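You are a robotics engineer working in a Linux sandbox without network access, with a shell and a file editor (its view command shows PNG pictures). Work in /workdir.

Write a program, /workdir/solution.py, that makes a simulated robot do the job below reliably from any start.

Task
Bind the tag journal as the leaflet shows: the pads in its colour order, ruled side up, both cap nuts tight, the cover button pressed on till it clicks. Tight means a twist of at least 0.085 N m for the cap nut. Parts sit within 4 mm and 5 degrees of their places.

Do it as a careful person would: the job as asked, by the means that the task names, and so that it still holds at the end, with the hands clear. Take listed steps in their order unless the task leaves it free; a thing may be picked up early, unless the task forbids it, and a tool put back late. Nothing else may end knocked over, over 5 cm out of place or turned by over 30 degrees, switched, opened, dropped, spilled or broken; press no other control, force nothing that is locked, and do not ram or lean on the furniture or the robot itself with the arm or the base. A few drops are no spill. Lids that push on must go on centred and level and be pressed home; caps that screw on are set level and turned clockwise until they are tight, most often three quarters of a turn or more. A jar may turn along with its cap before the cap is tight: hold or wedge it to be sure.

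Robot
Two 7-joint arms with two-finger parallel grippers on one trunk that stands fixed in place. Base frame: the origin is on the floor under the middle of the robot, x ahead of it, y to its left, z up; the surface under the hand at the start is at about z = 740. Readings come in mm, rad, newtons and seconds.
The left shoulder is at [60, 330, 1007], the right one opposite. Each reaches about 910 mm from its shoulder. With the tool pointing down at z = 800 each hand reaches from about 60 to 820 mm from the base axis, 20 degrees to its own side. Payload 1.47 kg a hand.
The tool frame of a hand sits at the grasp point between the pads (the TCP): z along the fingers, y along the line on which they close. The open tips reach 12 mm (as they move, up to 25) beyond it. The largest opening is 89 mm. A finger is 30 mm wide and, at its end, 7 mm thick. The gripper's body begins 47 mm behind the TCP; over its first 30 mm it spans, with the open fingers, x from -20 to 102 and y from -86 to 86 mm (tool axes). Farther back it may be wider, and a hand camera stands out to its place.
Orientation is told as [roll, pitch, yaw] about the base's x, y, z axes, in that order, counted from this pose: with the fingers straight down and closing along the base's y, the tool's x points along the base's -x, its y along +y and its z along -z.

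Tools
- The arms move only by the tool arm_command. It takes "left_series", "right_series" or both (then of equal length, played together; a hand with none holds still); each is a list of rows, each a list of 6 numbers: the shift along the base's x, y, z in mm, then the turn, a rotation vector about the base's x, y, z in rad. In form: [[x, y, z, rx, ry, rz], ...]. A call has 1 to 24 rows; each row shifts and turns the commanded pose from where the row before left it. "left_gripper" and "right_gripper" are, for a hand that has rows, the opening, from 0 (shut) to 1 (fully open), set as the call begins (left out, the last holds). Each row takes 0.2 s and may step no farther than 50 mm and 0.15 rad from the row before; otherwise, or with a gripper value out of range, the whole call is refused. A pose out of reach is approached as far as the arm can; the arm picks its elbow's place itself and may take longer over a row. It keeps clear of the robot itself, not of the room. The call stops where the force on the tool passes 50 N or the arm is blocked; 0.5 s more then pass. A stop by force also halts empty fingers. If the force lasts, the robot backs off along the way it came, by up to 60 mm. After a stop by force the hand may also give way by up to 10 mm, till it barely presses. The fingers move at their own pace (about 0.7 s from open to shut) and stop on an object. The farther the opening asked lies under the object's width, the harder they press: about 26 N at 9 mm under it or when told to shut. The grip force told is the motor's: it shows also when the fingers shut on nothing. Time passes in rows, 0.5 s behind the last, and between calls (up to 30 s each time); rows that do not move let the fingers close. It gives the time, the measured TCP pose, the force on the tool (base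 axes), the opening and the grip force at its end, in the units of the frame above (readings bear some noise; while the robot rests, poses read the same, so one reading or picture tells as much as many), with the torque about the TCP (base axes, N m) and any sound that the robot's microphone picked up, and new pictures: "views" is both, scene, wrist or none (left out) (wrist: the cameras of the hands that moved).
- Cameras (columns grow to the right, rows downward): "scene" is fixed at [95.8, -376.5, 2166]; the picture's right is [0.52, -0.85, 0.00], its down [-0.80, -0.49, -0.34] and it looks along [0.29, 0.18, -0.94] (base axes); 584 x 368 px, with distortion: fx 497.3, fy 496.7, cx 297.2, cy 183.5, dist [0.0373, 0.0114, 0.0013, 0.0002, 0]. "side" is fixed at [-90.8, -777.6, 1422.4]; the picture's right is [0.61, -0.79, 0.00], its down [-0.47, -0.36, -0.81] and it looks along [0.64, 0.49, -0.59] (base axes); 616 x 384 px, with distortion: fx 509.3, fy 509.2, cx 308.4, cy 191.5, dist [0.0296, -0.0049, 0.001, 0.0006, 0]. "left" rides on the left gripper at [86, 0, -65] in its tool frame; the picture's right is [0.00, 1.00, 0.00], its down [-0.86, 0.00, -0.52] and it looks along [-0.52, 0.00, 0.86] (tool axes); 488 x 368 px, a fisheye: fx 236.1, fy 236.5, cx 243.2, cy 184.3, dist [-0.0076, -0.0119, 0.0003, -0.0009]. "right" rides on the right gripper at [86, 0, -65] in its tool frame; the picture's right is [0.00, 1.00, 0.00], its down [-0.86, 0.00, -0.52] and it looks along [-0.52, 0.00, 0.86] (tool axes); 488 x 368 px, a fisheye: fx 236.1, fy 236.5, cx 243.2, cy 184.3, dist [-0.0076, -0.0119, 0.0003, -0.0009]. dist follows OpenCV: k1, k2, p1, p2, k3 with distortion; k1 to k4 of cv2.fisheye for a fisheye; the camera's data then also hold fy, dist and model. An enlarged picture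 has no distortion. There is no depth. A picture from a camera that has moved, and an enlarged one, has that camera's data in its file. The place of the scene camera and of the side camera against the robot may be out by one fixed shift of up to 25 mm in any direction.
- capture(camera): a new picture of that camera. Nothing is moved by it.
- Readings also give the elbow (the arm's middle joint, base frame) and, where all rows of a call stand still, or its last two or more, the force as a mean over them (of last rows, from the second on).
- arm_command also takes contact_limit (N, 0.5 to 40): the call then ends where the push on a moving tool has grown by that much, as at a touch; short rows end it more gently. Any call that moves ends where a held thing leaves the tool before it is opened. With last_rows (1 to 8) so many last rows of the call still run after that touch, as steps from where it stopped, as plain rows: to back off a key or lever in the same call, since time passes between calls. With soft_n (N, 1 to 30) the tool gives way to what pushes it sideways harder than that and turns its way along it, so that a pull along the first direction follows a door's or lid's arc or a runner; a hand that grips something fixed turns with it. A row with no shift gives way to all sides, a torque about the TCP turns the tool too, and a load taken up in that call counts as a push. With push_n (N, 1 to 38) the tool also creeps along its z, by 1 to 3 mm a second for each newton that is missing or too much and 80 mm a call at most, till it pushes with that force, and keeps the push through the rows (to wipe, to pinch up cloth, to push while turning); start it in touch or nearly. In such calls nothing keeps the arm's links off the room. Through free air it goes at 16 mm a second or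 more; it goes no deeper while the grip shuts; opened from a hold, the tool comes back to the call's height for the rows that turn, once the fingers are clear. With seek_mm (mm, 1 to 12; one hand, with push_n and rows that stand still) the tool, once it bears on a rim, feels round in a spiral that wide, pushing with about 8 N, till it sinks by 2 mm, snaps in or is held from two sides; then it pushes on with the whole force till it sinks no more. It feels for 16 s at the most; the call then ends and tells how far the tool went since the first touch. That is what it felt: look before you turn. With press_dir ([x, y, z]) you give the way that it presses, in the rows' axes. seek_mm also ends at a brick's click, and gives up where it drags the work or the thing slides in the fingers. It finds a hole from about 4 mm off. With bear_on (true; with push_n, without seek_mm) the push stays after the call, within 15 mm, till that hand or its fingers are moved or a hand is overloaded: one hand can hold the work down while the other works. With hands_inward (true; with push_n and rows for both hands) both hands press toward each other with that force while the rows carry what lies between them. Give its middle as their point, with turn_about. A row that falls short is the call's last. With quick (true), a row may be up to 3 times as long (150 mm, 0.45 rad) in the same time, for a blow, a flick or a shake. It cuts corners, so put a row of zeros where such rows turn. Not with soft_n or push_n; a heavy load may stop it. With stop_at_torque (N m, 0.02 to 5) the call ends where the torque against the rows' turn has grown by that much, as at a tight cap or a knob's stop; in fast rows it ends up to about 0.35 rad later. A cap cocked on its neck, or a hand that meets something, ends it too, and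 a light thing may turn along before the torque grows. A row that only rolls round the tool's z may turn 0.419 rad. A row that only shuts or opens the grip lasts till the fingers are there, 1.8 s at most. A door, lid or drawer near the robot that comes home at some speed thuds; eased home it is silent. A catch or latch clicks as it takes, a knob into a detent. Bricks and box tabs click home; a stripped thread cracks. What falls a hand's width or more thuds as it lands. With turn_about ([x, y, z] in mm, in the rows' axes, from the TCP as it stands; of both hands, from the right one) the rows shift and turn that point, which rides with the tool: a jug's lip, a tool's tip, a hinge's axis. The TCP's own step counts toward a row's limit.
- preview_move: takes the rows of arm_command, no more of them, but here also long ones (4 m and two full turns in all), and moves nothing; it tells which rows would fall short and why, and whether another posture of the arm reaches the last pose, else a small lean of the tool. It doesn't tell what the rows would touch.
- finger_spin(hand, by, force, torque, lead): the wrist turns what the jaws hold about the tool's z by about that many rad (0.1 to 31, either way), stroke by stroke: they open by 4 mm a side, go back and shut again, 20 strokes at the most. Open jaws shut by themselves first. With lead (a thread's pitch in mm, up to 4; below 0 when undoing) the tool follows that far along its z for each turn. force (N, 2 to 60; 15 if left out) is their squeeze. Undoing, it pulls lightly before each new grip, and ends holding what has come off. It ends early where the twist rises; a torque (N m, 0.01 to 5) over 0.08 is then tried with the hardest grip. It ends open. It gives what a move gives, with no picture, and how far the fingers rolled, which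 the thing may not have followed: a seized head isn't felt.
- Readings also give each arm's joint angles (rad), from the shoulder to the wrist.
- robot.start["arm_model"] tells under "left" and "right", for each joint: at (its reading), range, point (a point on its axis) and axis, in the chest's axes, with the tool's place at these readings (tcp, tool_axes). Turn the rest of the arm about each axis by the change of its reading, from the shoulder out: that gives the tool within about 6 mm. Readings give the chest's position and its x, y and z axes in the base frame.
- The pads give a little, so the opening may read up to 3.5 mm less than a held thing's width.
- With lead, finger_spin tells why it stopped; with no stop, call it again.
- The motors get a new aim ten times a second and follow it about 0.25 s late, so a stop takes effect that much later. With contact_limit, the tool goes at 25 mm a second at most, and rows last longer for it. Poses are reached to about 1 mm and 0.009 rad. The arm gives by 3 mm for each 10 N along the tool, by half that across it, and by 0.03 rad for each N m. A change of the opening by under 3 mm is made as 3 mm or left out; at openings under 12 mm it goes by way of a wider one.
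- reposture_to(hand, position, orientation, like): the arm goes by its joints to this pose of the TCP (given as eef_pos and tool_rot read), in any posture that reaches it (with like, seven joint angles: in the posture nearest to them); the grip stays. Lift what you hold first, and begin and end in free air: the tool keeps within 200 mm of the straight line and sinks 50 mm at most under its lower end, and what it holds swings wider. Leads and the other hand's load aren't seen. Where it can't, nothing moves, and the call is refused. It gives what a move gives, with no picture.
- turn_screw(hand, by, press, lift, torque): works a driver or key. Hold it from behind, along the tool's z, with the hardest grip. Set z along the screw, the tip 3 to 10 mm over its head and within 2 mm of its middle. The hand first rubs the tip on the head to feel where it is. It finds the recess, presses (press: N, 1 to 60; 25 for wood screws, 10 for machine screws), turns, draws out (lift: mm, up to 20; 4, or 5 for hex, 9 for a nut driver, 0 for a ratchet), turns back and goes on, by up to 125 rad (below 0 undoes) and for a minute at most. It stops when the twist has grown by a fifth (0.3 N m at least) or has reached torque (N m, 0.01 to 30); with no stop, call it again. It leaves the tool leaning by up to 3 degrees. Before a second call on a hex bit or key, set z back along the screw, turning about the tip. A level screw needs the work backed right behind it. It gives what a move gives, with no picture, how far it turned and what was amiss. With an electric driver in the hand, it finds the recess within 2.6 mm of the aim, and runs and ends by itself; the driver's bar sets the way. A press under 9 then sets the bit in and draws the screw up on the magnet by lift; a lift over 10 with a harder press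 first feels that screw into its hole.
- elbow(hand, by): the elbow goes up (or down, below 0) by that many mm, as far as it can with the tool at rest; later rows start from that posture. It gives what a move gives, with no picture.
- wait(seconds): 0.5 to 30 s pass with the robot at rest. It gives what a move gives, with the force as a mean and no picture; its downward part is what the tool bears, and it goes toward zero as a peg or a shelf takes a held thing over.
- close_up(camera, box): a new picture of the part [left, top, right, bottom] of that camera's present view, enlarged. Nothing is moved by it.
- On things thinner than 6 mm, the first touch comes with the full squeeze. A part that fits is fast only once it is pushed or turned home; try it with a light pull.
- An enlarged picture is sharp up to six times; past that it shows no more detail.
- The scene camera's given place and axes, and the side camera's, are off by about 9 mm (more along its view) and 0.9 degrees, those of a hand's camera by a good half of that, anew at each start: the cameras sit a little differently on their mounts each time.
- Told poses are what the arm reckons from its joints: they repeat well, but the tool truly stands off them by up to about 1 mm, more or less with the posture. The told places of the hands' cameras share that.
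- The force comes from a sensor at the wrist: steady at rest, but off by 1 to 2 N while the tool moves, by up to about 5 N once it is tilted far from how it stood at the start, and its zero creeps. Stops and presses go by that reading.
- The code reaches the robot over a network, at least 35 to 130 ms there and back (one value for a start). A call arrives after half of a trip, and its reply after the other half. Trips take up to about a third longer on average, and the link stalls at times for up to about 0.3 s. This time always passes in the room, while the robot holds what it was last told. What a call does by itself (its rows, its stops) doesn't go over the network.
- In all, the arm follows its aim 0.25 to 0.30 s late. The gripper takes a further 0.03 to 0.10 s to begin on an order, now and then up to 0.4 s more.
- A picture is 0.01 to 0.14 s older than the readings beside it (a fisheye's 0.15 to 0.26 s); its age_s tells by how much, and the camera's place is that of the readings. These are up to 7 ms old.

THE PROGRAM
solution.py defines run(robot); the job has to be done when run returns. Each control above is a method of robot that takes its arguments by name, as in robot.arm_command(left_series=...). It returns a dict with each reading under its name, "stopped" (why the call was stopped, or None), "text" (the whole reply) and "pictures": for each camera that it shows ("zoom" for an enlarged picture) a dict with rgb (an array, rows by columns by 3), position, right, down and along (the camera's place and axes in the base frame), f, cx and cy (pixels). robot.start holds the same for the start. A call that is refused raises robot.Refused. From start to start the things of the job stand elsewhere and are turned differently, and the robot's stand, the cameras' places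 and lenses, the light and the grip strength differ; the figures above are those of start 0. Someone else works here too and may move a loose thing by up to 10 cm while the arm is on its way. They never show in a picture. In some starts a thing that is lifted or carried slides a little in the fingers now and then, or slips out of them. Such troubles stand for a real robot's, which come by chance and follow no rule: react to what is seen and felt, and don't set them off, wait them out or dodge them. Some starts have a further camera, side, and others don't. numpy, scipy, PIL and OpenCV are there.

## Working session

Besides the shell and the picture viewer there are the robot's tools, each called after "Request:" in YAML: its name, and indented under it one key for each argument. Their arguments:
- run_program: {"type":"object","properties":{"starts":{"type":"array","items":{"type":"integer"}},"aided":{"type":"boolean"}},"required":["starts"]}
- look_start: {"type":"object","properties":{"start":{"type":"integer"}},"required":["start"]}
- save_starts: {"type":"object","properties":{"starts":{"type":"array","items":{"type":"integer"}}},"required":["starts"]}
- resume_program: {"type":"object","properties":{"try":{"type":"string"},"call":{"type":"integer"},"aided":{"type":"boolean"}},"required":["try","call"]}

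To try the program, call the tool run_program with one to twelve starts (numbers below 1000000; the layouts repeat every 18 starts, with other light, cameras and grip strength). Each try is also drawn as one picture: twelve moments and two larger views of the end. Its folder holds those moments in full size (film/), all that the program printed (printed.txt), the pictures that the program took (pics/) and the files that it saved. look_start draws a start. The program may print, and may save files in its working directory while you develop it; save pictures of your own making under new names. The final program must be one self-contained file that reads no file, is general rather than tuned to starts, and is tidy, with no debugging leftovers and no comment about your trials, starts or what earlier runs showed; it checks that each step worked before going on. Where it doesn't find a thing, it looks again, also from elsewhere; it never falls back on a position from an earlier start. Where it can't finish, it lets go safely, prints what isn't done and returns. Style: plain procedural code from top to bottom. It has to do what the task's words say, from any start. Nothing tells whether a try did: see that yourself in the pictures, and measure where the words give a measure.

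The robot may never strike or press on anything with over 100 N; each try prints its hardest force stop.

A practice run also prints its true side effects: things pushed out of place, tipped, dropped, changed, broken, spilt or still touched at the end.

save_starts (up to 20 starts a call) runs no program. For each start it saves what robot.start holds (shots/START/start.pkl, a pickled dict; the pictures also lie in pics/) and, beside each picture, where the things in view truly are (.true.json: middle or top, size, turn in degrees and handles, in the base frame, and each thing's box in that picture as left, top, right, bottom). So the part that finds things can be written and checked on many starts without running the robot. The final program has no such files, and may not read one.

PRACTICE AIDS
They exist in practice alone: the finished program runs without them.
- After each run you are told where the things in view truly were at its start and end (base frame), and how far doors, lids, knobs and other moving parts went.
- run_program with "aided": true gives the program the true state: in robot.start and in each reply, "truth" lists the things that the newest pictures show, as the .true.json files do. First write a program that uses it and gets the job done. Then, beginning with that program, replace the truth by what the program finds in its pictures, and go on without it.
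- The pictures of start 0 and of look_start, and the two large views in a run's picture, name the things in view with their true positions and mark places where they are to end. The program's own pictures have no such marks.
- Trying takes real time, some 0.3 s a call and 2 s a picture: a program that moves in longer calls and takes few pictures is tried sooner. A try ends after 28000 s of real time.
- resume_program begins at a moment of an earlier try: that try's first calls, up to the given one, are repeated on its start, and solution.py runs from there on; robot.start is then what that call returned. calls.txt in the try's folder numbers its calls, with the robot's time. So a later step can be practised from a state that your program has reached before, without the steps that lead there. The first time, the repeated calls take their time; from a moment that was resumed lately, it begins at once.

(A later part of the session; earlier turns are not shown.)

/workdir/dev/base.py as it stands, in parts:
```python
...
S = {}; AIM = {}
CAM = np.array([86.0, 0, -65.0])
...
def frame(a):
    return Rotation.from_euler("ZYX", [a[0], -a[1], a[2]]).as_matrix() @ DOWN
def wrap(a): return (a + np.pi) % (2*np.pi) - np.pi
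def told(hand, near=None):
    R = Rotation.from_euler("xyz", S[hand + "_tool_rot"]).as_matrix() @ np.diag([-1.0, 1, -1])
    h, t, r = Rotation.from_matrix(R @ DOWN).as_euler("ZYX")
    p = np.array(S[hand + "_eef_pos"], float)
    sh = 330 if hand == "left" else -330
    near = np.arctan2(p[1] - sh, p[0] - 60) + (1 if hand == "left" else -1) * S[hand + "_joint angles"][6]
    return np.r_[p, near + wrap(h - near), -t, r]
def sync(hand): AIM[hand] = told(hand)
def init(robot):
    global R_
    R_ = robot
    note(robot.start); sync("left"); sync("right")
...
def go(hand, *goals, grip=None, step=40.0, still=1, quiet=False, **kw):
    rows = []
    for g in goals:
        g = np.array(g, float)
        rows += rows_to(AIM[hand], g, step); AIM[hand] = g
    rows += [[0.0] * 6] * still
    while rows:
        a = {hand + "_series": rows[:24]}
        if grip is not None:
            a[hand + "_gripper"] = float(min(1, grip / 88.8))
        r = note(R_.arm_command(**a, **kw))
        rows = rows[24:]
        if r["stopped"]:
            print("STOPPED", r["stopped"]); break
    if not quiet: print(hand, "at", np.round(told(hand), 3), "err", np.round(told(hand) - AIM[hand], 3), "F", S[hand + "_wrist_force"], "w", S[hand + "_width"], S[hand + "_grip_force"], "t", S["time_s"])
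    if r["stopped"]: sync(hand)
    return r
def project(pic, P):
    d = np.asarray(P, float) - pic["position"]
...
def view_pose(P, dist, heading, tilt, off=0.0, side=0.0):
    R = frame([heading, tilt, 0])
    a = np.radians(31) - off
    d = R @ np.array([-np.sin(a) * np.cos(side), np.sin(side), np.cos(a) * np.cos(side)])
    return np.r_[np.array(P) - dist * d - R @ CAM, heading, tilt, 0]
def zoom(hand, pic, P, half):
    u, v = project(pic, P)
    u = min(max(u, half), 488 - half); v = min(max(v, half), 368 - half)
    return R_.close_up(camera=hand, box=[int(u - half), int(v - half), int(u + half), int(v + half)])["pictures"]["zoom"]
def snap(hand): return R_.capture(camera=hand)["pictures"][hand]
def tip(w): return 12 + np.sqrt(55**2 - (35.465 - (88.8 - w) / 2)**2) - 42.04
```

View /workdir/tmp/m.png

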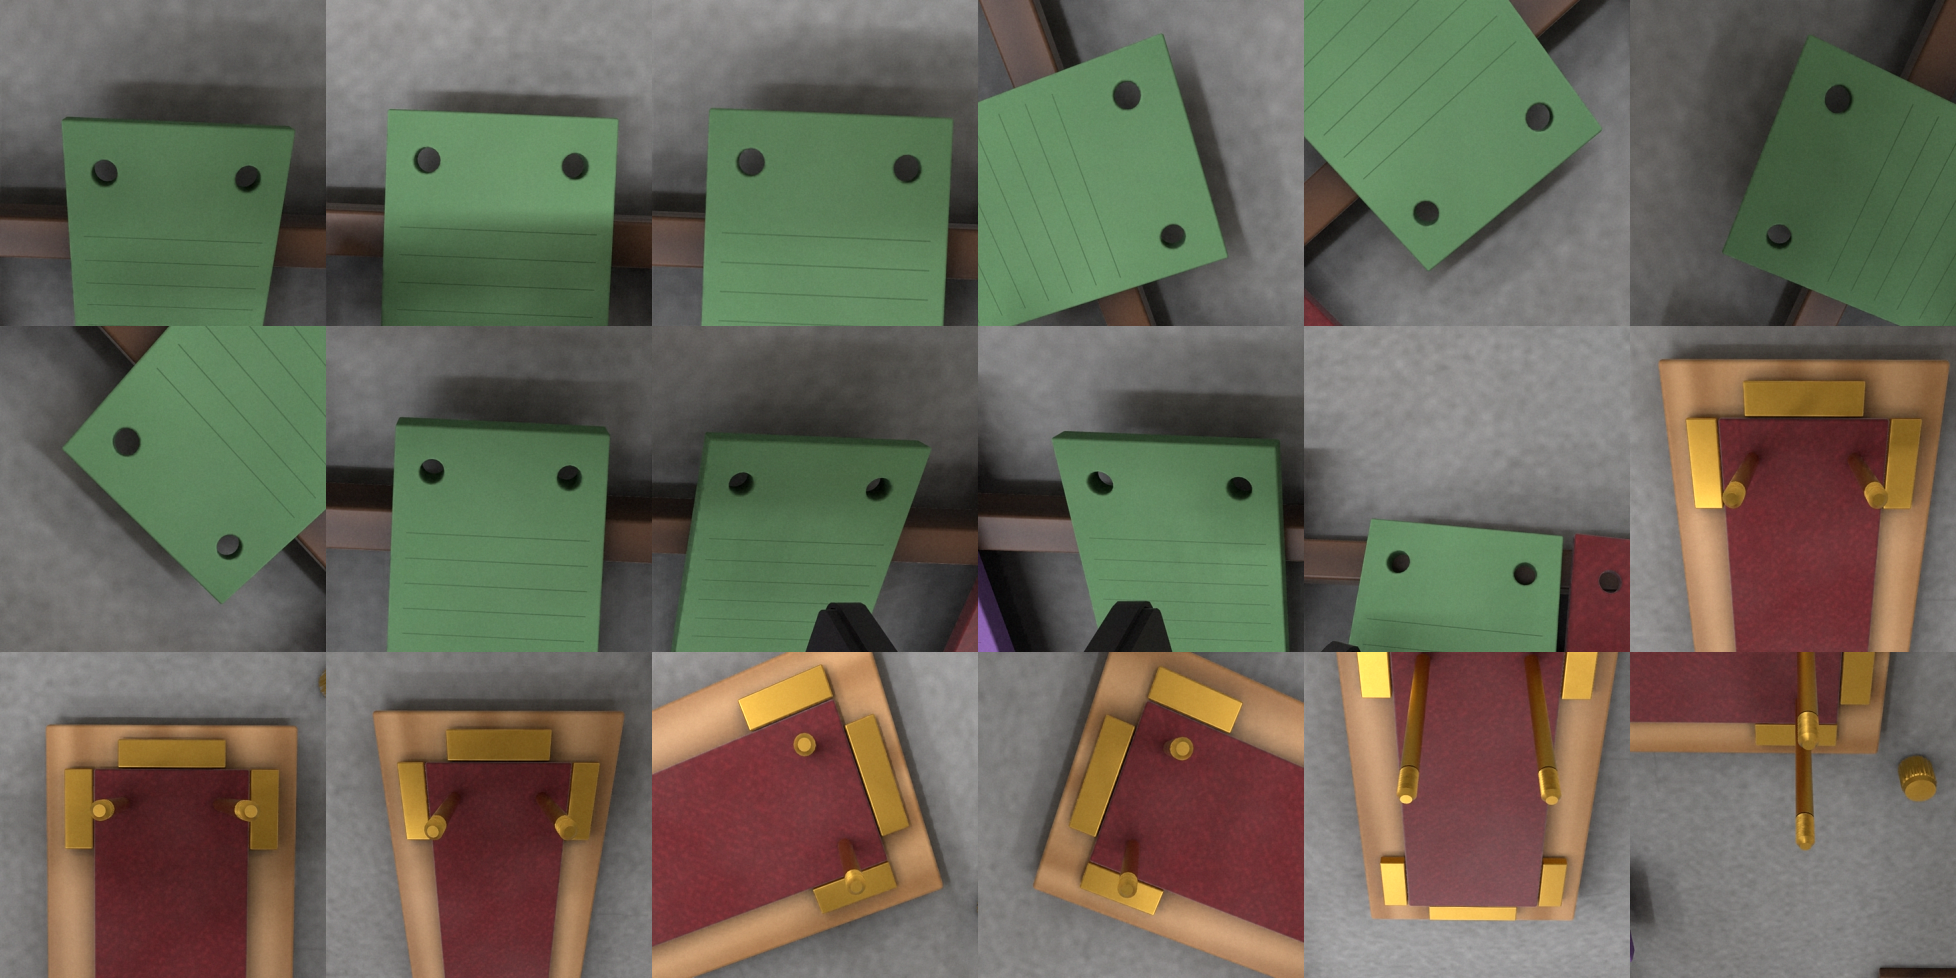

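View /workdir/tmp/m2.png

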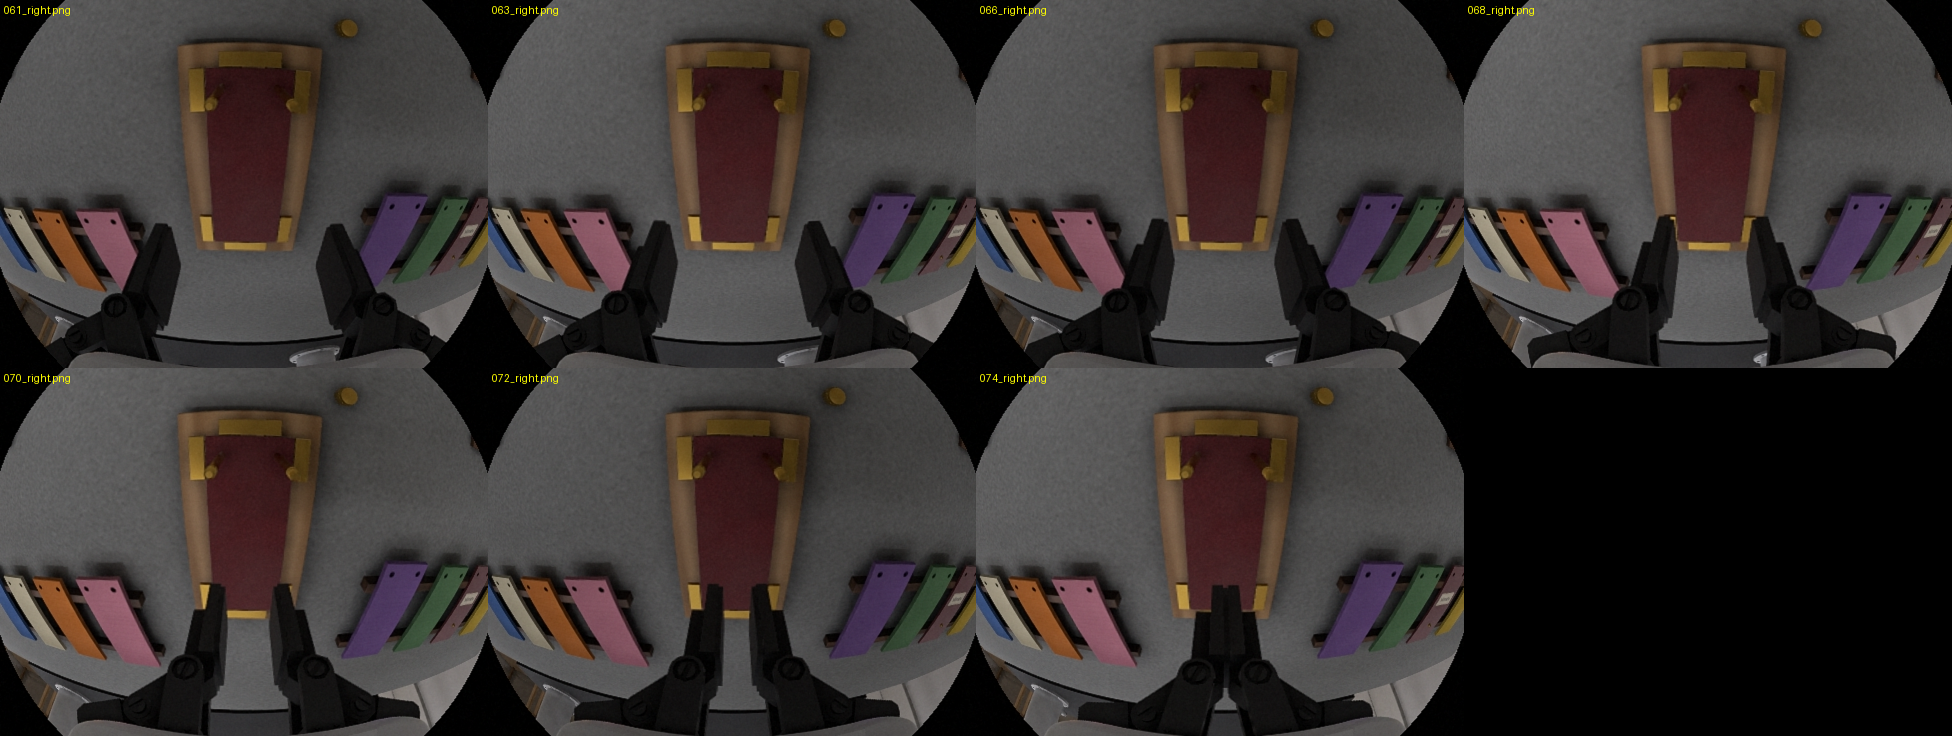

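```bash
cd /workdir; cat >> dev/base.py <<'EOF'
def rays(pic, uv):
    uv = np.asarray(uv, float)
    x, y = (uv[..., 0] - pic["cx"]) / pic["f"], (uv[..., 1] - pic["cy"]) / pic.get("fy", pic["f"])
    if pic.get("model") == "fisheye":
        rd = np.hypot(x, y) + 1e-9; th = rd; k = pic["dist"]
        for _ in range(8):
            th = rd / (1 + k[0]*th**2 + k[1]*th**4 + k[2]*th**6 + k[3]*th**8)
        x, y, z = x / rd * np.sin(th), y / rd * np.sin(th), np.cos(th)
    else:
        z = np.ones_like(x)
    d = x[..., None] * pic["right"] + y[..., None] * pic["down"] + z[..., None] * pic["along"]
    return d / np.linalg.norm(d, axis=-1, keepdims=True)
def on_plane(pic, uv, z):
    d = rays(pic, uv)
    return pic["position"] + d * ((z - pic["position"][2]) / d[..., 2])[..., None]
def corrected(pic, c):
    A = np.stack([pic["right"], pic["down"], pic["along"]], 1)
    u, _, vt = np.linalg.svd(A); A = u @ vt
    B = A @ Rotation.from_rotvec(c[3:6]).as_matrix()
    return dict(pic, position=pic["position"] + A @ c[:3], right=B[:, 0], down=B[:, 1], along=B[:, 2])
def sample(pic, P, img=None):
    uv = project(pic, P).astype(np.float32)
    return cv2.remap((pic["rgb"] if img is None else img).astype(np.float32), uv[..., 0], uv[..., 1], cv2.INTER_LINEAR, borderMode=cv2.BORDER_REPLICATE)
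def plan_grid(c, half, res):
    t = np.arange(-half, half + 1e-6, res)
    return np.stack(np.broadcast_arrays(c[0] + t[:, None], c[1] + t[None, :], c[2]), -1)
def rim(pic, c, r, slack=1.2):
    c = np.array(c, float)
    ang = np.linspace(0, 2*np.pi, 72, endpoint=False)
    n = np.stack([np.cos(ang), np.sin(ang), 0*ang], 1)
    for it in range(3):
        t = np.arange(r - slack - 0.4, r + slack + 0.4, 0.04)
        prof = cv2.GaussianBlur(sample(pic, c + n[:, None] * t[None, :, None]), (0, 0), sigmaX=4, sigmaY=0.7)
        g = np.linalg.norm(np.gradient(prof, axis=1), axis=2)[:, 10:-10]
        k = g.argmax(1); rad = t[10:-10][k]
        pts = c[:2] + n[:, :2] * rad[:, None]
        f = least_squares(lambda q: np.linalg.norm(pts - q[:2], axis=1) - q[2], [*c[:2], r], loss="cauchy", f_scale=0.1)
        c[:2] = f.x[:2]; r = f.x[2]; slack = 0.7
    return c, r, np.mean(np.abs(f.fun) < 0.15)
EOF
cat > dev/a2.py <<'EOF'
import sys; sys.path.insert(0,'dev')
from base import *
np.set_printoptions(suppress=True, linewidth=200, precision=3)
data = pickle.load(open('runs/005_start0/cal.pkl','rb'))
P = np.array([529,-394,760.])
obs = {0:[],1:[]}
for k,t,p,z in data[:10]:
    for j,pic in enumerate((p,z)):
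        G = plan_grid(P, 32, 0.25); im = sample(pic, G)[...,1]
        ker = np.hypot(*np.mgrid[-20:21,-20:21])*0.25
        ker = (ker<2.8)/(ker<2.8).sum() - ((ker>3.6)&(ker<5))/((ker>3.6)&(ker<5)).sum()
        s = -cv2.filter2D(np.log(im+5), -1, ker)
        hs=[]
        for _ in range(2):
            i = np.unravel_index(s.argmax(), s.shape); hs.append(G[i]); cv2.circle(s,(int(i[1]),int(i[0])),120,-9,-1)
        hs.sort(key=lambda q:q[1])
        out = [rim(pic,h,3.2) for h in hs]
        print(j, [(o[0][:2], round(o[1],2), round(o[2],2)) for o in out], np.linalg.norm(out[0][0]-out[1][0]).round(2))
        obs[j].append((pic, project(pic, np.array([o[0] for o in out]))))
for j in (0,1):
  for sel in (range(10), [0,1,3,5,7], [0,2,4,6,7]):
    O=[obs[j][i] for i in sel]
    def res(q):
        r=[]
        for pic,uv in O:
            H=q[6:].reshape(2,3); pc=corrected(pic,q[:6])
            d=rays(pc,uv); v=H-pc['position']
            r.append((v-d*(v*d).sum(1,keepdims=True)).ravel()/0.1)
        return np.r_[np.concatenate(r), q[:3]/4, q[3:6]/0.008]
    f=least_squares(res, np.r_[np.zeros(6),P-[0,18,0],P+[0,18,0]], x_scale='jac')
    H=f.x[6:].reshape(2,3)
    print(j, f.x[:3], f.x[3:6]*1000, H.ravel(), 'spacing', np.linalg.norm(H[0]-H[1]).round(3), 'rms', (0.1*np.sqrt(np.mean(f.fun[:-6]**2))).round(3), np.sqrt(np.diag(np.linalg.inv(f.jac.T@f.jac)))[:3])
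    if j==1 and len(O)==10: cal=f.x[:6]; np.save('tmp/cal0.npy',cal); print([round(rim(corrected(pic,cal),H[0],3.2)[1],2) for pic,uv in O])
EOF
python3 dev/a2.py
```

```text
0 [(array([ 530.791, -414.975]), np.float64(3.27), np.float64(0.74)), (array([ 532.376, -378.251]), np.float64(3.23), np.float64(0.92))] 36.76
1 [(array([ 530.628, -415.1  ]), np.float64(3.32), np.float64(1.0)), (array([ 532.155, -378.251]), np.float64(3.35), np.float64(1.0))] 36.88
0 [(array([ 529.02, -415.3 ]), np.float64(3.25), np.float64(0.81)), (array([ 530.695, -377.975]), np.float64(3.36), np.float64(0.96))] 37.36
1 [(array([ 528.78, -415.64]), np.float64(3.38), np.float64(1.0)), (array([ 530.392, -378.385]), np.float64(3.38), np.float64(1.0))] 37.29
0 [(array([ 528.543, -414.733]), np.float64(2.89), np.float64(0.5)), (array([ 530.056, -378.21 ]), np.float64(3.37), np.float64(0.67))] 36.55
1 [(array([ 528.239, -415.54 ]), np.float64(3.3), np.float64(0.97)), (array([ 529.802, -378.792]), np.float64(3.35), np.float64(1.0))] 36.78
0 [(array([ 530.699, -410.54 ]), np.float64(3.22), np.float64(0.68)), (array([ 532.256, -373.742]), np.float64(3.27), np.float64(0.93))] 36.83
1 [(array([ 530.971, -411.199]), np.float64(3.34), np.float64(1.0)), (array([ 532.545, -374.464]), np.float64(3.34), np.float64(1.0))] 36.77
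0 [(array([ 527.961, -408.841]), np.float64(3.22), np.float64(0.74)), (array([ 529.516, -371.897]), np.float64(3.2), np.float64(0.92))] 36.98
1 [(array([ 528.334, -408.563]), np.float64(3.35), np.float64(1.0)), (array([ 529.882, -371.697]), np.float64(3.37), np.float64(1.0))] 36.9
0 [(array([ 526.141, -415.333]), np.float64(3.14), np.float64(0.76)), (array([ 527.535, -378.616]), np.float64(3.3), np.float64(0.85))] 36.74
1 [(array([ 525.648, -415.357]), np.float64(3.31), np.float64(0.97)), (array([ 527.184, -378.463]), np.float64(3.34), np.float64(1.0))] 36.93
0 [(array([ 524.311, -411.655]), np.float64(3.07), np.float64(0.72)), (array([ 514.672, -361.128]), np.float64(3.05), np.float64(0.44))] 51.44
1 [(array([ 524.251, -411.072]), np.float64(3.35), np.float64(1.0)), (array([ 525.764, -374.254]), np.float64(3.37), np.float64(1.0))] 36.85
0 [(array([ 527.082, -414.173]), np.float64(3.22), np.float64(0.71)), (array([ 528.723, -377.032]), np.float64(3.29), np.float64(0.86))] 37.18
1 [(array([ 526.539, -415.408]), np.float64(3.41), np.float64(1.0)), (array([ 528.237, -378.342]), np.float64(3.42), np.float64(0.93))] 37.11
0 [(array([ 529.325, -416.905]), np.float64(3.31), np.float64(0.67)), (array([ 530.866, -379.783]), np.float64(3.29), np.float64(0.65))] 37.15
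1 [(array([ 528.996, -417.031]), np.float64(3.35), np.float64(0.83)), (array([ 530.652, -379.931]), np.float64(3.32), np.float64(0.88))] 37.14
0 [(array([ 530.124, -413.6  ]), np.float64(3.17), np.float64(0.75)), (array([ 531.709, -376.885]), np.float64(3.23), np.float64(0.76))] 36.75
1 [(array([ 529.695, -413.787]), np.float64(3.41), np.float64(0.97)), (array([ 531.32 , -377.125]), np.float64(3.39), np.float64(0.96))] 36.7
0 [-2.984  0.605  5.741] [ -7.06   -7.081 -10.825] [ 527.722 -410.853  759.269  527.857 -374.014  760.142] spacing 36.849 rms 1.874 [0.126 0.164 0.146]
0 [-4.241  2.374  5.156] [ 8.093 14.917 -4.846] [ 527.652 -411.809  758.567  528.821 -375.643  757.725] spacing 36.195 rms 0.102 [0.397 0.443 0.171]
0 [ -2.589 -48.544  45.035] [-268.453  -16.581  -18.793] [ 524.293 -411.316  721.014  522.408 -372.577  720.138] spacing 38.794 rms 1.946 [0.162 0.524 0.6  ]
1 [-2.344  1.48   5.397] [ 5.574 -4.656 -2.384] [ 527.803 -411.733  758.515  529.274 -375.779  758.479] spacing 35.984 rms 0.125 [0.128 0.166 0.145]
[np.float64(3.25), np.float64(3.25), np.float64(3.24), np.float64(3.25), np.float64(3.27), np.float64(3.23), np.float64(3.28), np.float64(3.3), np.float64(3.25), np.float64(3.33)]
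1 [-3.58   2.096  5.397] [9.604 5.624 2.627] [ 527.555 -411.888  758.237  529.125 -375.794  757.92 ] spacing 36.13 rms 0.062 [0.394 0.442 0.171]
1 [-2.236  0.134  6.14 ] [-1.225 -6.075  0.173] [ 527.735 -411.666  757.461  529.285 -375.629  757.387] spacing 36.07 rms 0.036 [0.177 0.688 0.42 ]
```

```bash
cd /workdir; python3 - <<'EOF'
s = open('dev/base.py').read()
s = s.replace('''    if r["stopped"]: sync(hand)
''','''    if r["stopped"]: sync(hand)
    else: AIM[hand] = AIM[hand] + 0.5 * (told(hand) - AIM[hand])
''')
s = s.replace('''return R_.close_up(camera=hand, box=[int(u - half), int(v - half), int(u + half), int(v + half)])["pictures"]["zoom"]''','''return fix(hand, R_.close_up(camera=hand, box=[int(u - half), int(v - half), int(u + half), int(v + half)])["pictures"]["zoom"])''')
s = s.replace('''def snap(hand): return R_.capture(camera=hand)["pictures"][hand]''','''CAL = {"left": np.zeros(6), "right": np.zeros(6)}
def fix(hand, pic): return corrected(dict(pic, cx=pic["cx"] - 0.5, cy=pic["cy"] - 0.5), CAL[hand])
def snap(hand): return fix(hand, R_.capture(camera=hand)["pictures"][hand])
def virt(hand):
    t = told(hand); R = frame(t[3:]); a = np.radians(31)
    return corrected(dict(position=t[:3] + R @ CAM, right=R[:, 1], down=R @ [-np.cos(a), 0, -np.sin(a)], along=R @ [-np.sin(a), 0, np.cos(a)], f=236.1, cx=243.2, cy=184.3, model="fisheye", dist=[0,0,0,0]), CAL[hand])
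def zoom_on(hand, P, size):
    v = virt(hand)
    return zoom(hand, v, P, min(150, max(25, int(236 * size / np.linalg.norm(P - v["position"])))))
def holes(pic, P, half=32):
    G = plan_grid(P, half, 0.25); im = sample(pic, G).sum(-1)
    ker = np.hypot(*np.mgrid[-20:21,-20:21])*0.25
    ker = (ker<2.8)/(ker<2.8).sum() - ((ker>3.6)&(ker<5))/((ker>3.6)&(ker<5)).sum()
    s = -cv2.filter2D(np.log(im+5), -1, ker)
    hs=[]
    for _ in range(2):
        i = np.unravel_index(s.argmax(), s.shape); hs.append(G[i]); cv2.circle(s,(int(i[1]),int(i[0])),120,-9,-1)
    hs.sort(key=lambda q:q[1])
    out = [rim(pic,h,3.25) for h in hs]
    H = np.array([o[0] for o in out])
    k = 36 / np.linalg.norm(H[0] - H[1])
    print("  holes", H.round(2).tolist(), [(round(o[1],2), round(o[2],2)) for o in out], "k", round(k, 4))
    return pic["position"] + (H - pic["position"]) * k
def calibrate(hand, P):
    O = []
    for d, h, t, off in [(140, 0, 0, 0.3), (140, 1.6, 0.2, 0.2), (140, -1.6, 0.2, 0.2), (200, 0, 0.5, 0), (160, 0, 0.3, -0.3)]:
        go(hand, view_pose(P, d, h, t, off))
        pic = zoom_on(hand, P, 38)
        O.append((pic, project(pic, holes(pic, P))))
    def res(q):
        r=[]; H=q[6:].reshape(2,3)
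        for pic,uv in O:
            pc=corrected(pic,q[:6]); d=rays(pc,uv); v=H-pc['position']
            r.append((v-d*(v*d).sum(1,keepdims=True)).ravel()/0.15)
        return np.r_[np.concatenate(r), q[:3]/4, q[3:6]/0.007, (np.linalg.norm(H[0]-H[1])-36)/0.02, (H[:,2]-760.3)/0.3]
    f=least_squares(res, np.r_[np.zeros(6),P-[0,18,0],P+[0,18,0]], x_scale='jac')
    CAL[hand] = f.x[:6]; print("CAL", f.x.round(4).tolist(), np.abs(f.fun).max())''')
open('dev/base.py','w').write(s)
EOF
cat > dev/e4.py <<'EOF'
def u(a): return np.array([np.cos(a), np.sin(a), 0])
def thread(H, posts, top, thick, lead):
    mid = posts.mean(0); d = posts[1] - posts[0]; head = np.arctan2(d[1], d[0]) - np.pi/2
    w = S[H + "_width"]
    z = mid[2] + 4 + tip(w) - 1
    go(H, np.r_[AIM[H][:2], 860, AIM[H][3:]], np.r_[(mid - lead * u(head))[:2], 860, head, 0, 0], np.r_[(mid - lead * u(head))[:2], z, head, 0, 0])
    t = told(H); P = t[:3] + lead * u(t[3]) + [0, 0, -tip(w) + thick]
    hs = holes(zoom_on(H, P, 34), P, 26)
    t = told(H); loc = (hs - t[:3]) @ frame(t[3:]); print("in hand", loc.round(2).tolist())
    for i in range(5):
        t = told(H); hs = t[:3] + loc @ frame(t[3:]).T
        e = mid - hs.mean(0); dd = hs[1] - hs[0]; a = wrap(np.arctan2(d[1], d[0]) - np.arctan2(dd[1], dd[0]))
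        print("  e", e.round(2), round(a, 4))
        if np.hypot(*e[:2]) < 0.35 and abs(a) < 0.012: break
        g = t.copy(); g[3] += a; g[:2] = (mid - frame(g[3:]) @ loc.mean(0))[:2]
        go(H, g, quiet=True)
    g = AIM[H].copy(); g[2] -= hs[:, 2].mean() - top + 2
    r = go(H, g, step=5, contact_limit=5, still=0)
    t = told(H); print("holes z", (t[:3] + loc @ frame(t[3:]).T)[:, 2], "want", top, r["text"].split("\\n")[-1])
    go(H, AIM[H] + [0, 0, 0.5, 0, 0, 0], quiet=True)
    go(H, AIM[H], grip=w + 10)
    go(H, np.r_[AIM[H][:2], 860, AIM[H][3:]])
def run(robot):
    init(robot); T = robot.start["truth"]
    np.set_printoptions(suppress=True, linewidth=200)
    H = "right"
    go("left", AIM["left"] + [-100, 250, 0, 0, 0, 0])
    go(H, [500, -300, 1000, 0, 0, 0])
    pads = [t for t in T if t["name"] in ("paper pad", "cover board")]
    def hp(t):
        a = np.radians(t["yaw"] + 90); return np.r_[t["centre"][:2], 760 if t["name"] == "paper pad" else 757] + 62 * u(a), a
    calibrate(H, hp(pads[5])[0])
    b = [t for t in T if t["name"] == "back board"][0]
    posts = []
    for s in (-1, 1):
        P = np.array([b["centre"][0] + 62, b["centre"][1] + 18 * s, 813.0])
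        go(H, np.r_[AIM[H][:2], 900, AIM[H][3:]], view_pose(P, 110, 0, 0.2, 0.34))
        pic = zoom_on(H, P, 12)
        c, r, q = rim(pic, P, 2.75, 2.0); print("post", c, r, q); posts.append(c + [0, 0, 2])
    posts = np.array(posts); print("posts", posts.tolist(), np.linalg.norm(posts[0] - posts[1]))
    top = 755
    for t in pads:
        P, a = hp(t); thick = 6 if t["name"] == "paper pad" else 3; W = 56 if thick == 6 else 58
        v = view_pose(P, 130, a, 0, 0.3)
        go(H, np.r_[AIM[H][:2], 860, AIM[H][3:]], np.r_[v[:2], 860, v[3:]], v, grip=W + 14)
        hs = holes(zoom_on(H, P, 34), P, 26); d = hs[1] - hs[0]; a = np.arctan2(d[1], d[0]) - np.pi/2
        print("pad", hs.mean(0), a)
        c = hs.mean(0) - 58 * u(a)
        go(H, np.r_[c[:2], 800, a, 0, 0], np.r_[c[:2], 754 + tip(W) - 0.5, a, 0, 0], step=15)
        go(H, AIM[H], grip=W - 9)
        top += thick
        thread(H, posts, top, thick, 58)
    robot.capture(camera="side")
EOF
cat dev/base.py dev/e4.py > solution.py
```

```text
(no output)
```

Request:
run_program:
  starts: [3]
  aided: true

```text
start 3: the program ran to its end; ended at 176 s after 125 calls; force stops 0; side effects: none; picture: runs/006_start3/film.png
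truly, at the start (base frame, mm): paper pad middle [457.0, 99.0, 757.0], turned -73.0 degrees; paper pad middle [504.0, -418.0, 757.0], turned -83.0 degrees; paper pad middle [516.0, -67.0, 757.0], turned -71.0 degrees; paper pad middle [430.0, 182.0, 757.0], turned -73.0 degrees; paper pad middle [524.0, -593.0, 757.0], turned -83.0 degrees; paper pad middle [496.0, -330.0, 757.0], turned -82.0 degrees; paper pad middle [485.0, 15.0, 757.0], turned -73.0 degrees; cover board middle [513.0, -505.0, 758.0], turned -83.0 degrees; binding strip middle [665.0, 31.0, 756.0], turned -80.0 degrees; cap nut middle [717.0, -122.0, 747.0], turned 1.0 degrees; cap nut middle [701.0, -306.0, 747.0], turned 178.0 degrees; cover button middle [729.0, -261.0, 746.0], turned 125.0 degrees; back board middle [565.0, -200.0, 783.0], turned -90.0 degrees; paper rest middle [470.0, 56.0, 747.0], turned -72.0 degrees; paper rest middle [505.0, -462.0, 747.0], turned -83.0 degrees; fittings board middle [672.0, -4.0, 747.0], turned -80.0 degrees
truly, at the end (base frame, mm): paper pad middle [566.0, -198.0, 759.0], turned -90.0 degrees; paper pad middle [566.0, -198.0, 765.0], turned -91.0 degrees; paper pad middle [566.0, -198.0, 771.0], turned -90.0 degrees; paper pad middle [430.0, 182.0, 757.0], turned -73.0 degrees; paper pad middle [566.0, -198.0, 777.0], turned -91.0 degrees; paper pad middle [565.0, -199.0, 783.0], turned -90.0 degrees; paper pad middle [566.0, -199.0, 789.0], turned -90.0 degrees; cover board middle [547.0, -223.0, 796.0], turned -74.0 degrees; binding strip middle [665.0, 31.0, 756.0], turned -80.0 degrees; cap nut middle [717.0, -122.0, 747.0], turned 1.0 degrees; cap nut middle [701.0, -306.0, 747.0], turned 178.0 degrees; cover button middle [729.0, -261.0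, 746.0], turned 125.0 degrees; back board middle [565.0, -199.0, 783.0], turned -90.0 degrees; paper rest middle [505.0, -462.0, 747.0], turned -83.0 degrees; fittings board middle [672.0, -4.0, 747.0], turned -80.0 degrees; paper rest middle [470.0, 56.0, 747.0], turned -72.0 degrees
 0.     0.   ] F [0.1, -0.3, 0.3] w 66.0 0.0 t 157.0
right at [ 520.5   -503.8    818.2      0.123   -0.004    0.   ] err [ 0.518  0.343 -0.041  0.    -0.004  0.   ] F [0.2, -0.2, 0.5] w 72.0 0.1 t 160.2
  holes [[577.03, -515.57, 757.0], [572.62, -479.63, 757.0]] [(np.float64(2.99), np.float64(0.74)), (np.float64(3.33), np.float64(0.85))] k 0.9942
pad [ 574.95997362 -497.59802496  757.71715416] 0.12205017110795913
right at [ 517.5   -504.5    774.5      0.123   -0.004    0.   ] err [ 0.109  0.159 -0.169  0.001 -0.004  0.   ] F [0.0, 0.0, 0.2] w 72.0 0.1 t 161.9
right at [ 517.5   -504.5    774.4      0.123   -0.002    0.   ] err [ 0.054  0.08  -0.185  0.     0.     0.   ] F [-0.1, 0.0, 0.1] w 57.9 22.1 t 163.1
right at [ 568.9   -198.5    839.2     -0.007    0.005    0.003] err [ 0.6    0.197  0.011 -0.002  0.005  0.003] F [0.2, -0.1, -0.1] w 57.9 22.8 t 166.3
  holes [[644.33, -213.43, 821.01], [653.72, -179.99, 821.01]] [(np.float64(2.38), np.float64(0.49)), (np.float64(2.17), np.float64(0.43))] k 1.0365
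in hand [[75.34, 14.92, 21.53], [84.85, -19.8, 21.69]]
  e [-22.82  -2.46  -3.  ] 0.2688
  e [ 0.07  0.69 -2.45] 0.0026
  e [ 0.24  0.43 -2.92] 0.0026
  e [ 0.24  0.43 -2.92] 0.0026
  e [ 0.24  0.43 -2.92] 0.0026
right at [ 550.3   -221.8    819.1      0.269    0.002   -0.002] err [ 0.549  0.189 -0.175  0.003 -0.002  0.   ] F [0.2, -0.3, -0.3] w 57.9 22.7 t 173.2
holes z [797.74576844 797.5436474 ] want 800 time_s: 173.2
left_eef_pos: [266.8, 385.3, 1089.1]
left_tool_rot: [0.0, 0.0, 0.0]
left_wrist_force: [0.0, 0.0, 0.2]
left_wrist_torque: [0.01, 0.0, 0.0]
left_width: 88.8
left_grip_force: 0.1
left_joint angles: [0.785, -1.131, -0.473, 2.347, -0.443, 1.85, -2.7]
left_elbow: [-95.9, 520.1, 1174.1]
right_eef_pos: [550.3, -221.8, 819.1]
right_tool_rot: [0.002, 0.002, -2.873]
right_wrist_force: [0.2, -0.3, -0.3]
right_wrist_torque: [0.05, 0.04, 0.01]
right_width: 57.9
right_grip_force: 22.7
right_joint angles: [2.168, -1.391, -1.522, 1.991, -1.389, 1.539, 0.75]
right_elbow: [265.0, -539.0, 1062.1]
right joints allow a turn about the tool's z of: [2.269, -3.665]
chest position: [-0.1, -0.2, 1006.8]
chest axes: [[1.0, 0.0, 0.0], [0.0, 1.0, 0.0], [0.0, 0.0, 1.0]]
right at [ 550.3   -221.9    820.5      0.269    0.004   -0.002] err [ 0.137 -0.003  0.356  0.001  0.001  0.   ] F [0.5, 0.0, 0.3] w 68.1 0.0 t 175.4
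right at [ 549.4   -222.1    859.6      0.269    0.004   -0.002] err [-0.831 -0.201 -0.4    0.     0.     0.   ] F [-0.4, -0.1, 0.1] w 68.1 0.0 t 176.4
```

```bash
cd /workdir; cat runs/006_start3/printed.txt | grep -v "^right at" | cut -c1-200 | head -70
```

```text
left at [ 267.2    386.5   1089.4     -3.142   -0.       0.002] err [ 0.3    0.4    0.2    0.    -0.     0.002] F [0.0, -0.1, 0.1] w 88.8 0.0 t 2.2
  holes [[568.54, -338.92, 760.0], [563.42, -303.74, 760.0]] [(np.float64(3.2), np.float64(1.0)), (np.float64(3.24), np.float64(0.97))] k 1.0126
  holes [[558.94, -329.84, 760.0], [553.82, -294.19, 760.0]] [(np.float64(3.26), np.float64(1.0)), (np.float64(3.28), np.float64(1.0))] k 0.9998
  holes [[557.93, -348.68, 760.0], [552.73, -313.24, 760.0]] [(np.float64(3.23), np.float64(1.0)), (np.float64(3.25), np.float64(1.0))] k 1.0051
  holes [[567.72, -341.29, 760.0], [562.53, -305.05, 760.0]] [(np.float64(3.3), np.float64(1.0)), (np.float64(3.34), np.float64(0.96))] k 0.9833
  holes [[566.86, -339.85, 760.0], [561.88, -304.08, 760.0]] [(np.float64(3.31), np.float64(1.0)), (np.float64(3.31), np.float64(1.0))] k 0.9968
CAL [2.5328, 8.6999, 3.9475, -0.0004, -0.0218, -0.0, 558.671, -339.1501, 760.2015, 553.6833, -303.5086, 760.2376] 3.1071588776689683
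post [ 626.21183864 -216.78393932  813.        ] 3.632052490844546 0.4166666666666667
post [ 626.38598463 -181.17729435  813.        ] 2.6211727871436943 1.0
posts [[626.2118386415998, -216.783939316659, 815.0], [626.3859846306688, -181.1772943497575, 815.0]] 35.60707082342609
  holes [[521.34, 98.73, 760.0], [511.06, 132.61, 760.0]] [(np.float64(3.16), np.float64(0.97)), (np.float64(3.2), np.float64(1.0))] k 1.0167
pad [515.8101622  115.58208858 757.91731359] 0.2945767854094854
  holes [[625.78, -217.65, 823.57], [625.91, -182.06, 823.57]] [(np.float64(3.19), np.float64(1.0)), (np.float64(3.26), np.float64(0.93))] k 1.0116
in hand [[57.98, 18.35, 16.31], [57.98, -17.65, 16.13]]
  e [ 0.69  0.85 -7.65] -0.0014
  e [-0.31 -0.25 -7.85] -0.0014
  e [-0.31 -0.35 -7.95] -0.0014
  e [-0.31 -0.35 -7.95] -0.0014
  e [ 0.59  0.15 -8.65] -0.0014
STOPPED stopped in row 13 (right hand): the force on the tool changed by as much as was asked; the commanded pose now lies on the row's line, as far along as the tool got
holes z [761.35369146 761.35369146] want 761 time_s: 45.5
left_eef_pos: [266.8, 385.5, 1089.2]
left_tool_rot: [0.0, 0.0, 0.0]
left_wrist_force: [0.2, 0.1, -0.4]
left_wrist_torque: [-0.01, 0.03, 0.0]
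left_width: 88.8
left_grip_force: 0.0
left_joint angles: [0.785, -1.131, -0.473, 2.347, -0.443, 1.85, -2.7]
left_elbow: [-96.9, 520.1, 1174.2]
right_eef_pos: [568.5, -198.0, 777.8]
right_tool_rot: [0.005, -0.004, 3.138]
right_wrist_force: [0.1, 0.2, 0.5]
right_wrist_torque: [-0.07, -0.01, 0.02]
right_width: 56.1
right_grip_force: 22.8
right_joint angles: [2.316, -1.157, -1.798, 1.915, -1.237, 1.241, 0.988]
right_elbow: [283.1, -496.1, 1113.7]
right joints allow a turn about the tool's z of: [2.618, -4.014]
chest position: [-0.1, -0.2, 1006.8]
chest axes: [[1.0, 0.0, 0.0], [0.0, 1.0, 0.0], [0.0, 0.0, 1.0]]
stopped in row 13 (right hand): the force on the tool changed by as much as was asked; the commanded pose now lies on the row's line, as far along as the tool got
  holes [[566.59, -428.33, 760.0], [562.47, -392.69, 760.0]] [(np.float64(3.23), np.float64(1.0)), (np.float64(3.28), np.float64(1.0))] k 1.0036
pad [ 564.43851984 -410.50740028  759.54961612] 0.11507066995521154
  holes [[625.95, -217.67, 823.97], [626.14, -181.88, 823.97]] [(np.float64(3.17), np.float64(0.85)), (np.float64(2.88), np.float64(0.62))] k 1.0059
in hand [[57.76, 18.79, 15.84], [57.58, -17.21, 15.92]]
  e [ 0.37  0.78 -8.5 ] 0.0006
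  e [ 0.07  0.68 -8.4 ] 0.0006
  e [ 0.07 -0.72 -8.  ] 0.0006
  e [-0.03 -0.62 -8.  ] 0.0006
  e [ 0.27  0.78 -7.8 ] 0.0006
STOPPED stopped in row 12 (right hand): the force on the tool changed by as much as was asked; the commanded pose now lies on the row's line, as far along as the tool got
holes z [767.90325223 767.90325223] want 767 time_s: 65.8
left_eef_pos: [266.8, 385.5, 1089.2]
left_tool_rot: [0.0, 0.0, 0.0]
left_wrist_force: [0.0, 0.1, 0.1]
left_wrist_torque: [-0.02, 0.0, 0.0]
left_width: 88.8
left_grip_force: 0.1
left_joint angles: [0.785, -1.131, -0.473, 2.347, -0.443, 1.85, -2.7]
left_elbow: [-96.9, 519.8, 1174.1]
right_eef_pos: [568.7, -197.4, 783.9]
right_tool_rot: [-0.002, -0.002, 3.131]
right_wrist_force: [0.1, -0.2, 0.8]
right_wrist_torque: [0.0, -0.03, 0.02]
right_width: 56.1
right_grip_force: 24.8
right_joint angles: [2.313, -1.138, -1.796, 1.916, -1.215, 1.23, 0.986]
right_elbow: [281.0, -495.0, 1119.2]
right joints allow a turn about the tool's z of: [2.618, -4.014]
chest position: [-0.1, -0.2, 1006.8]
```

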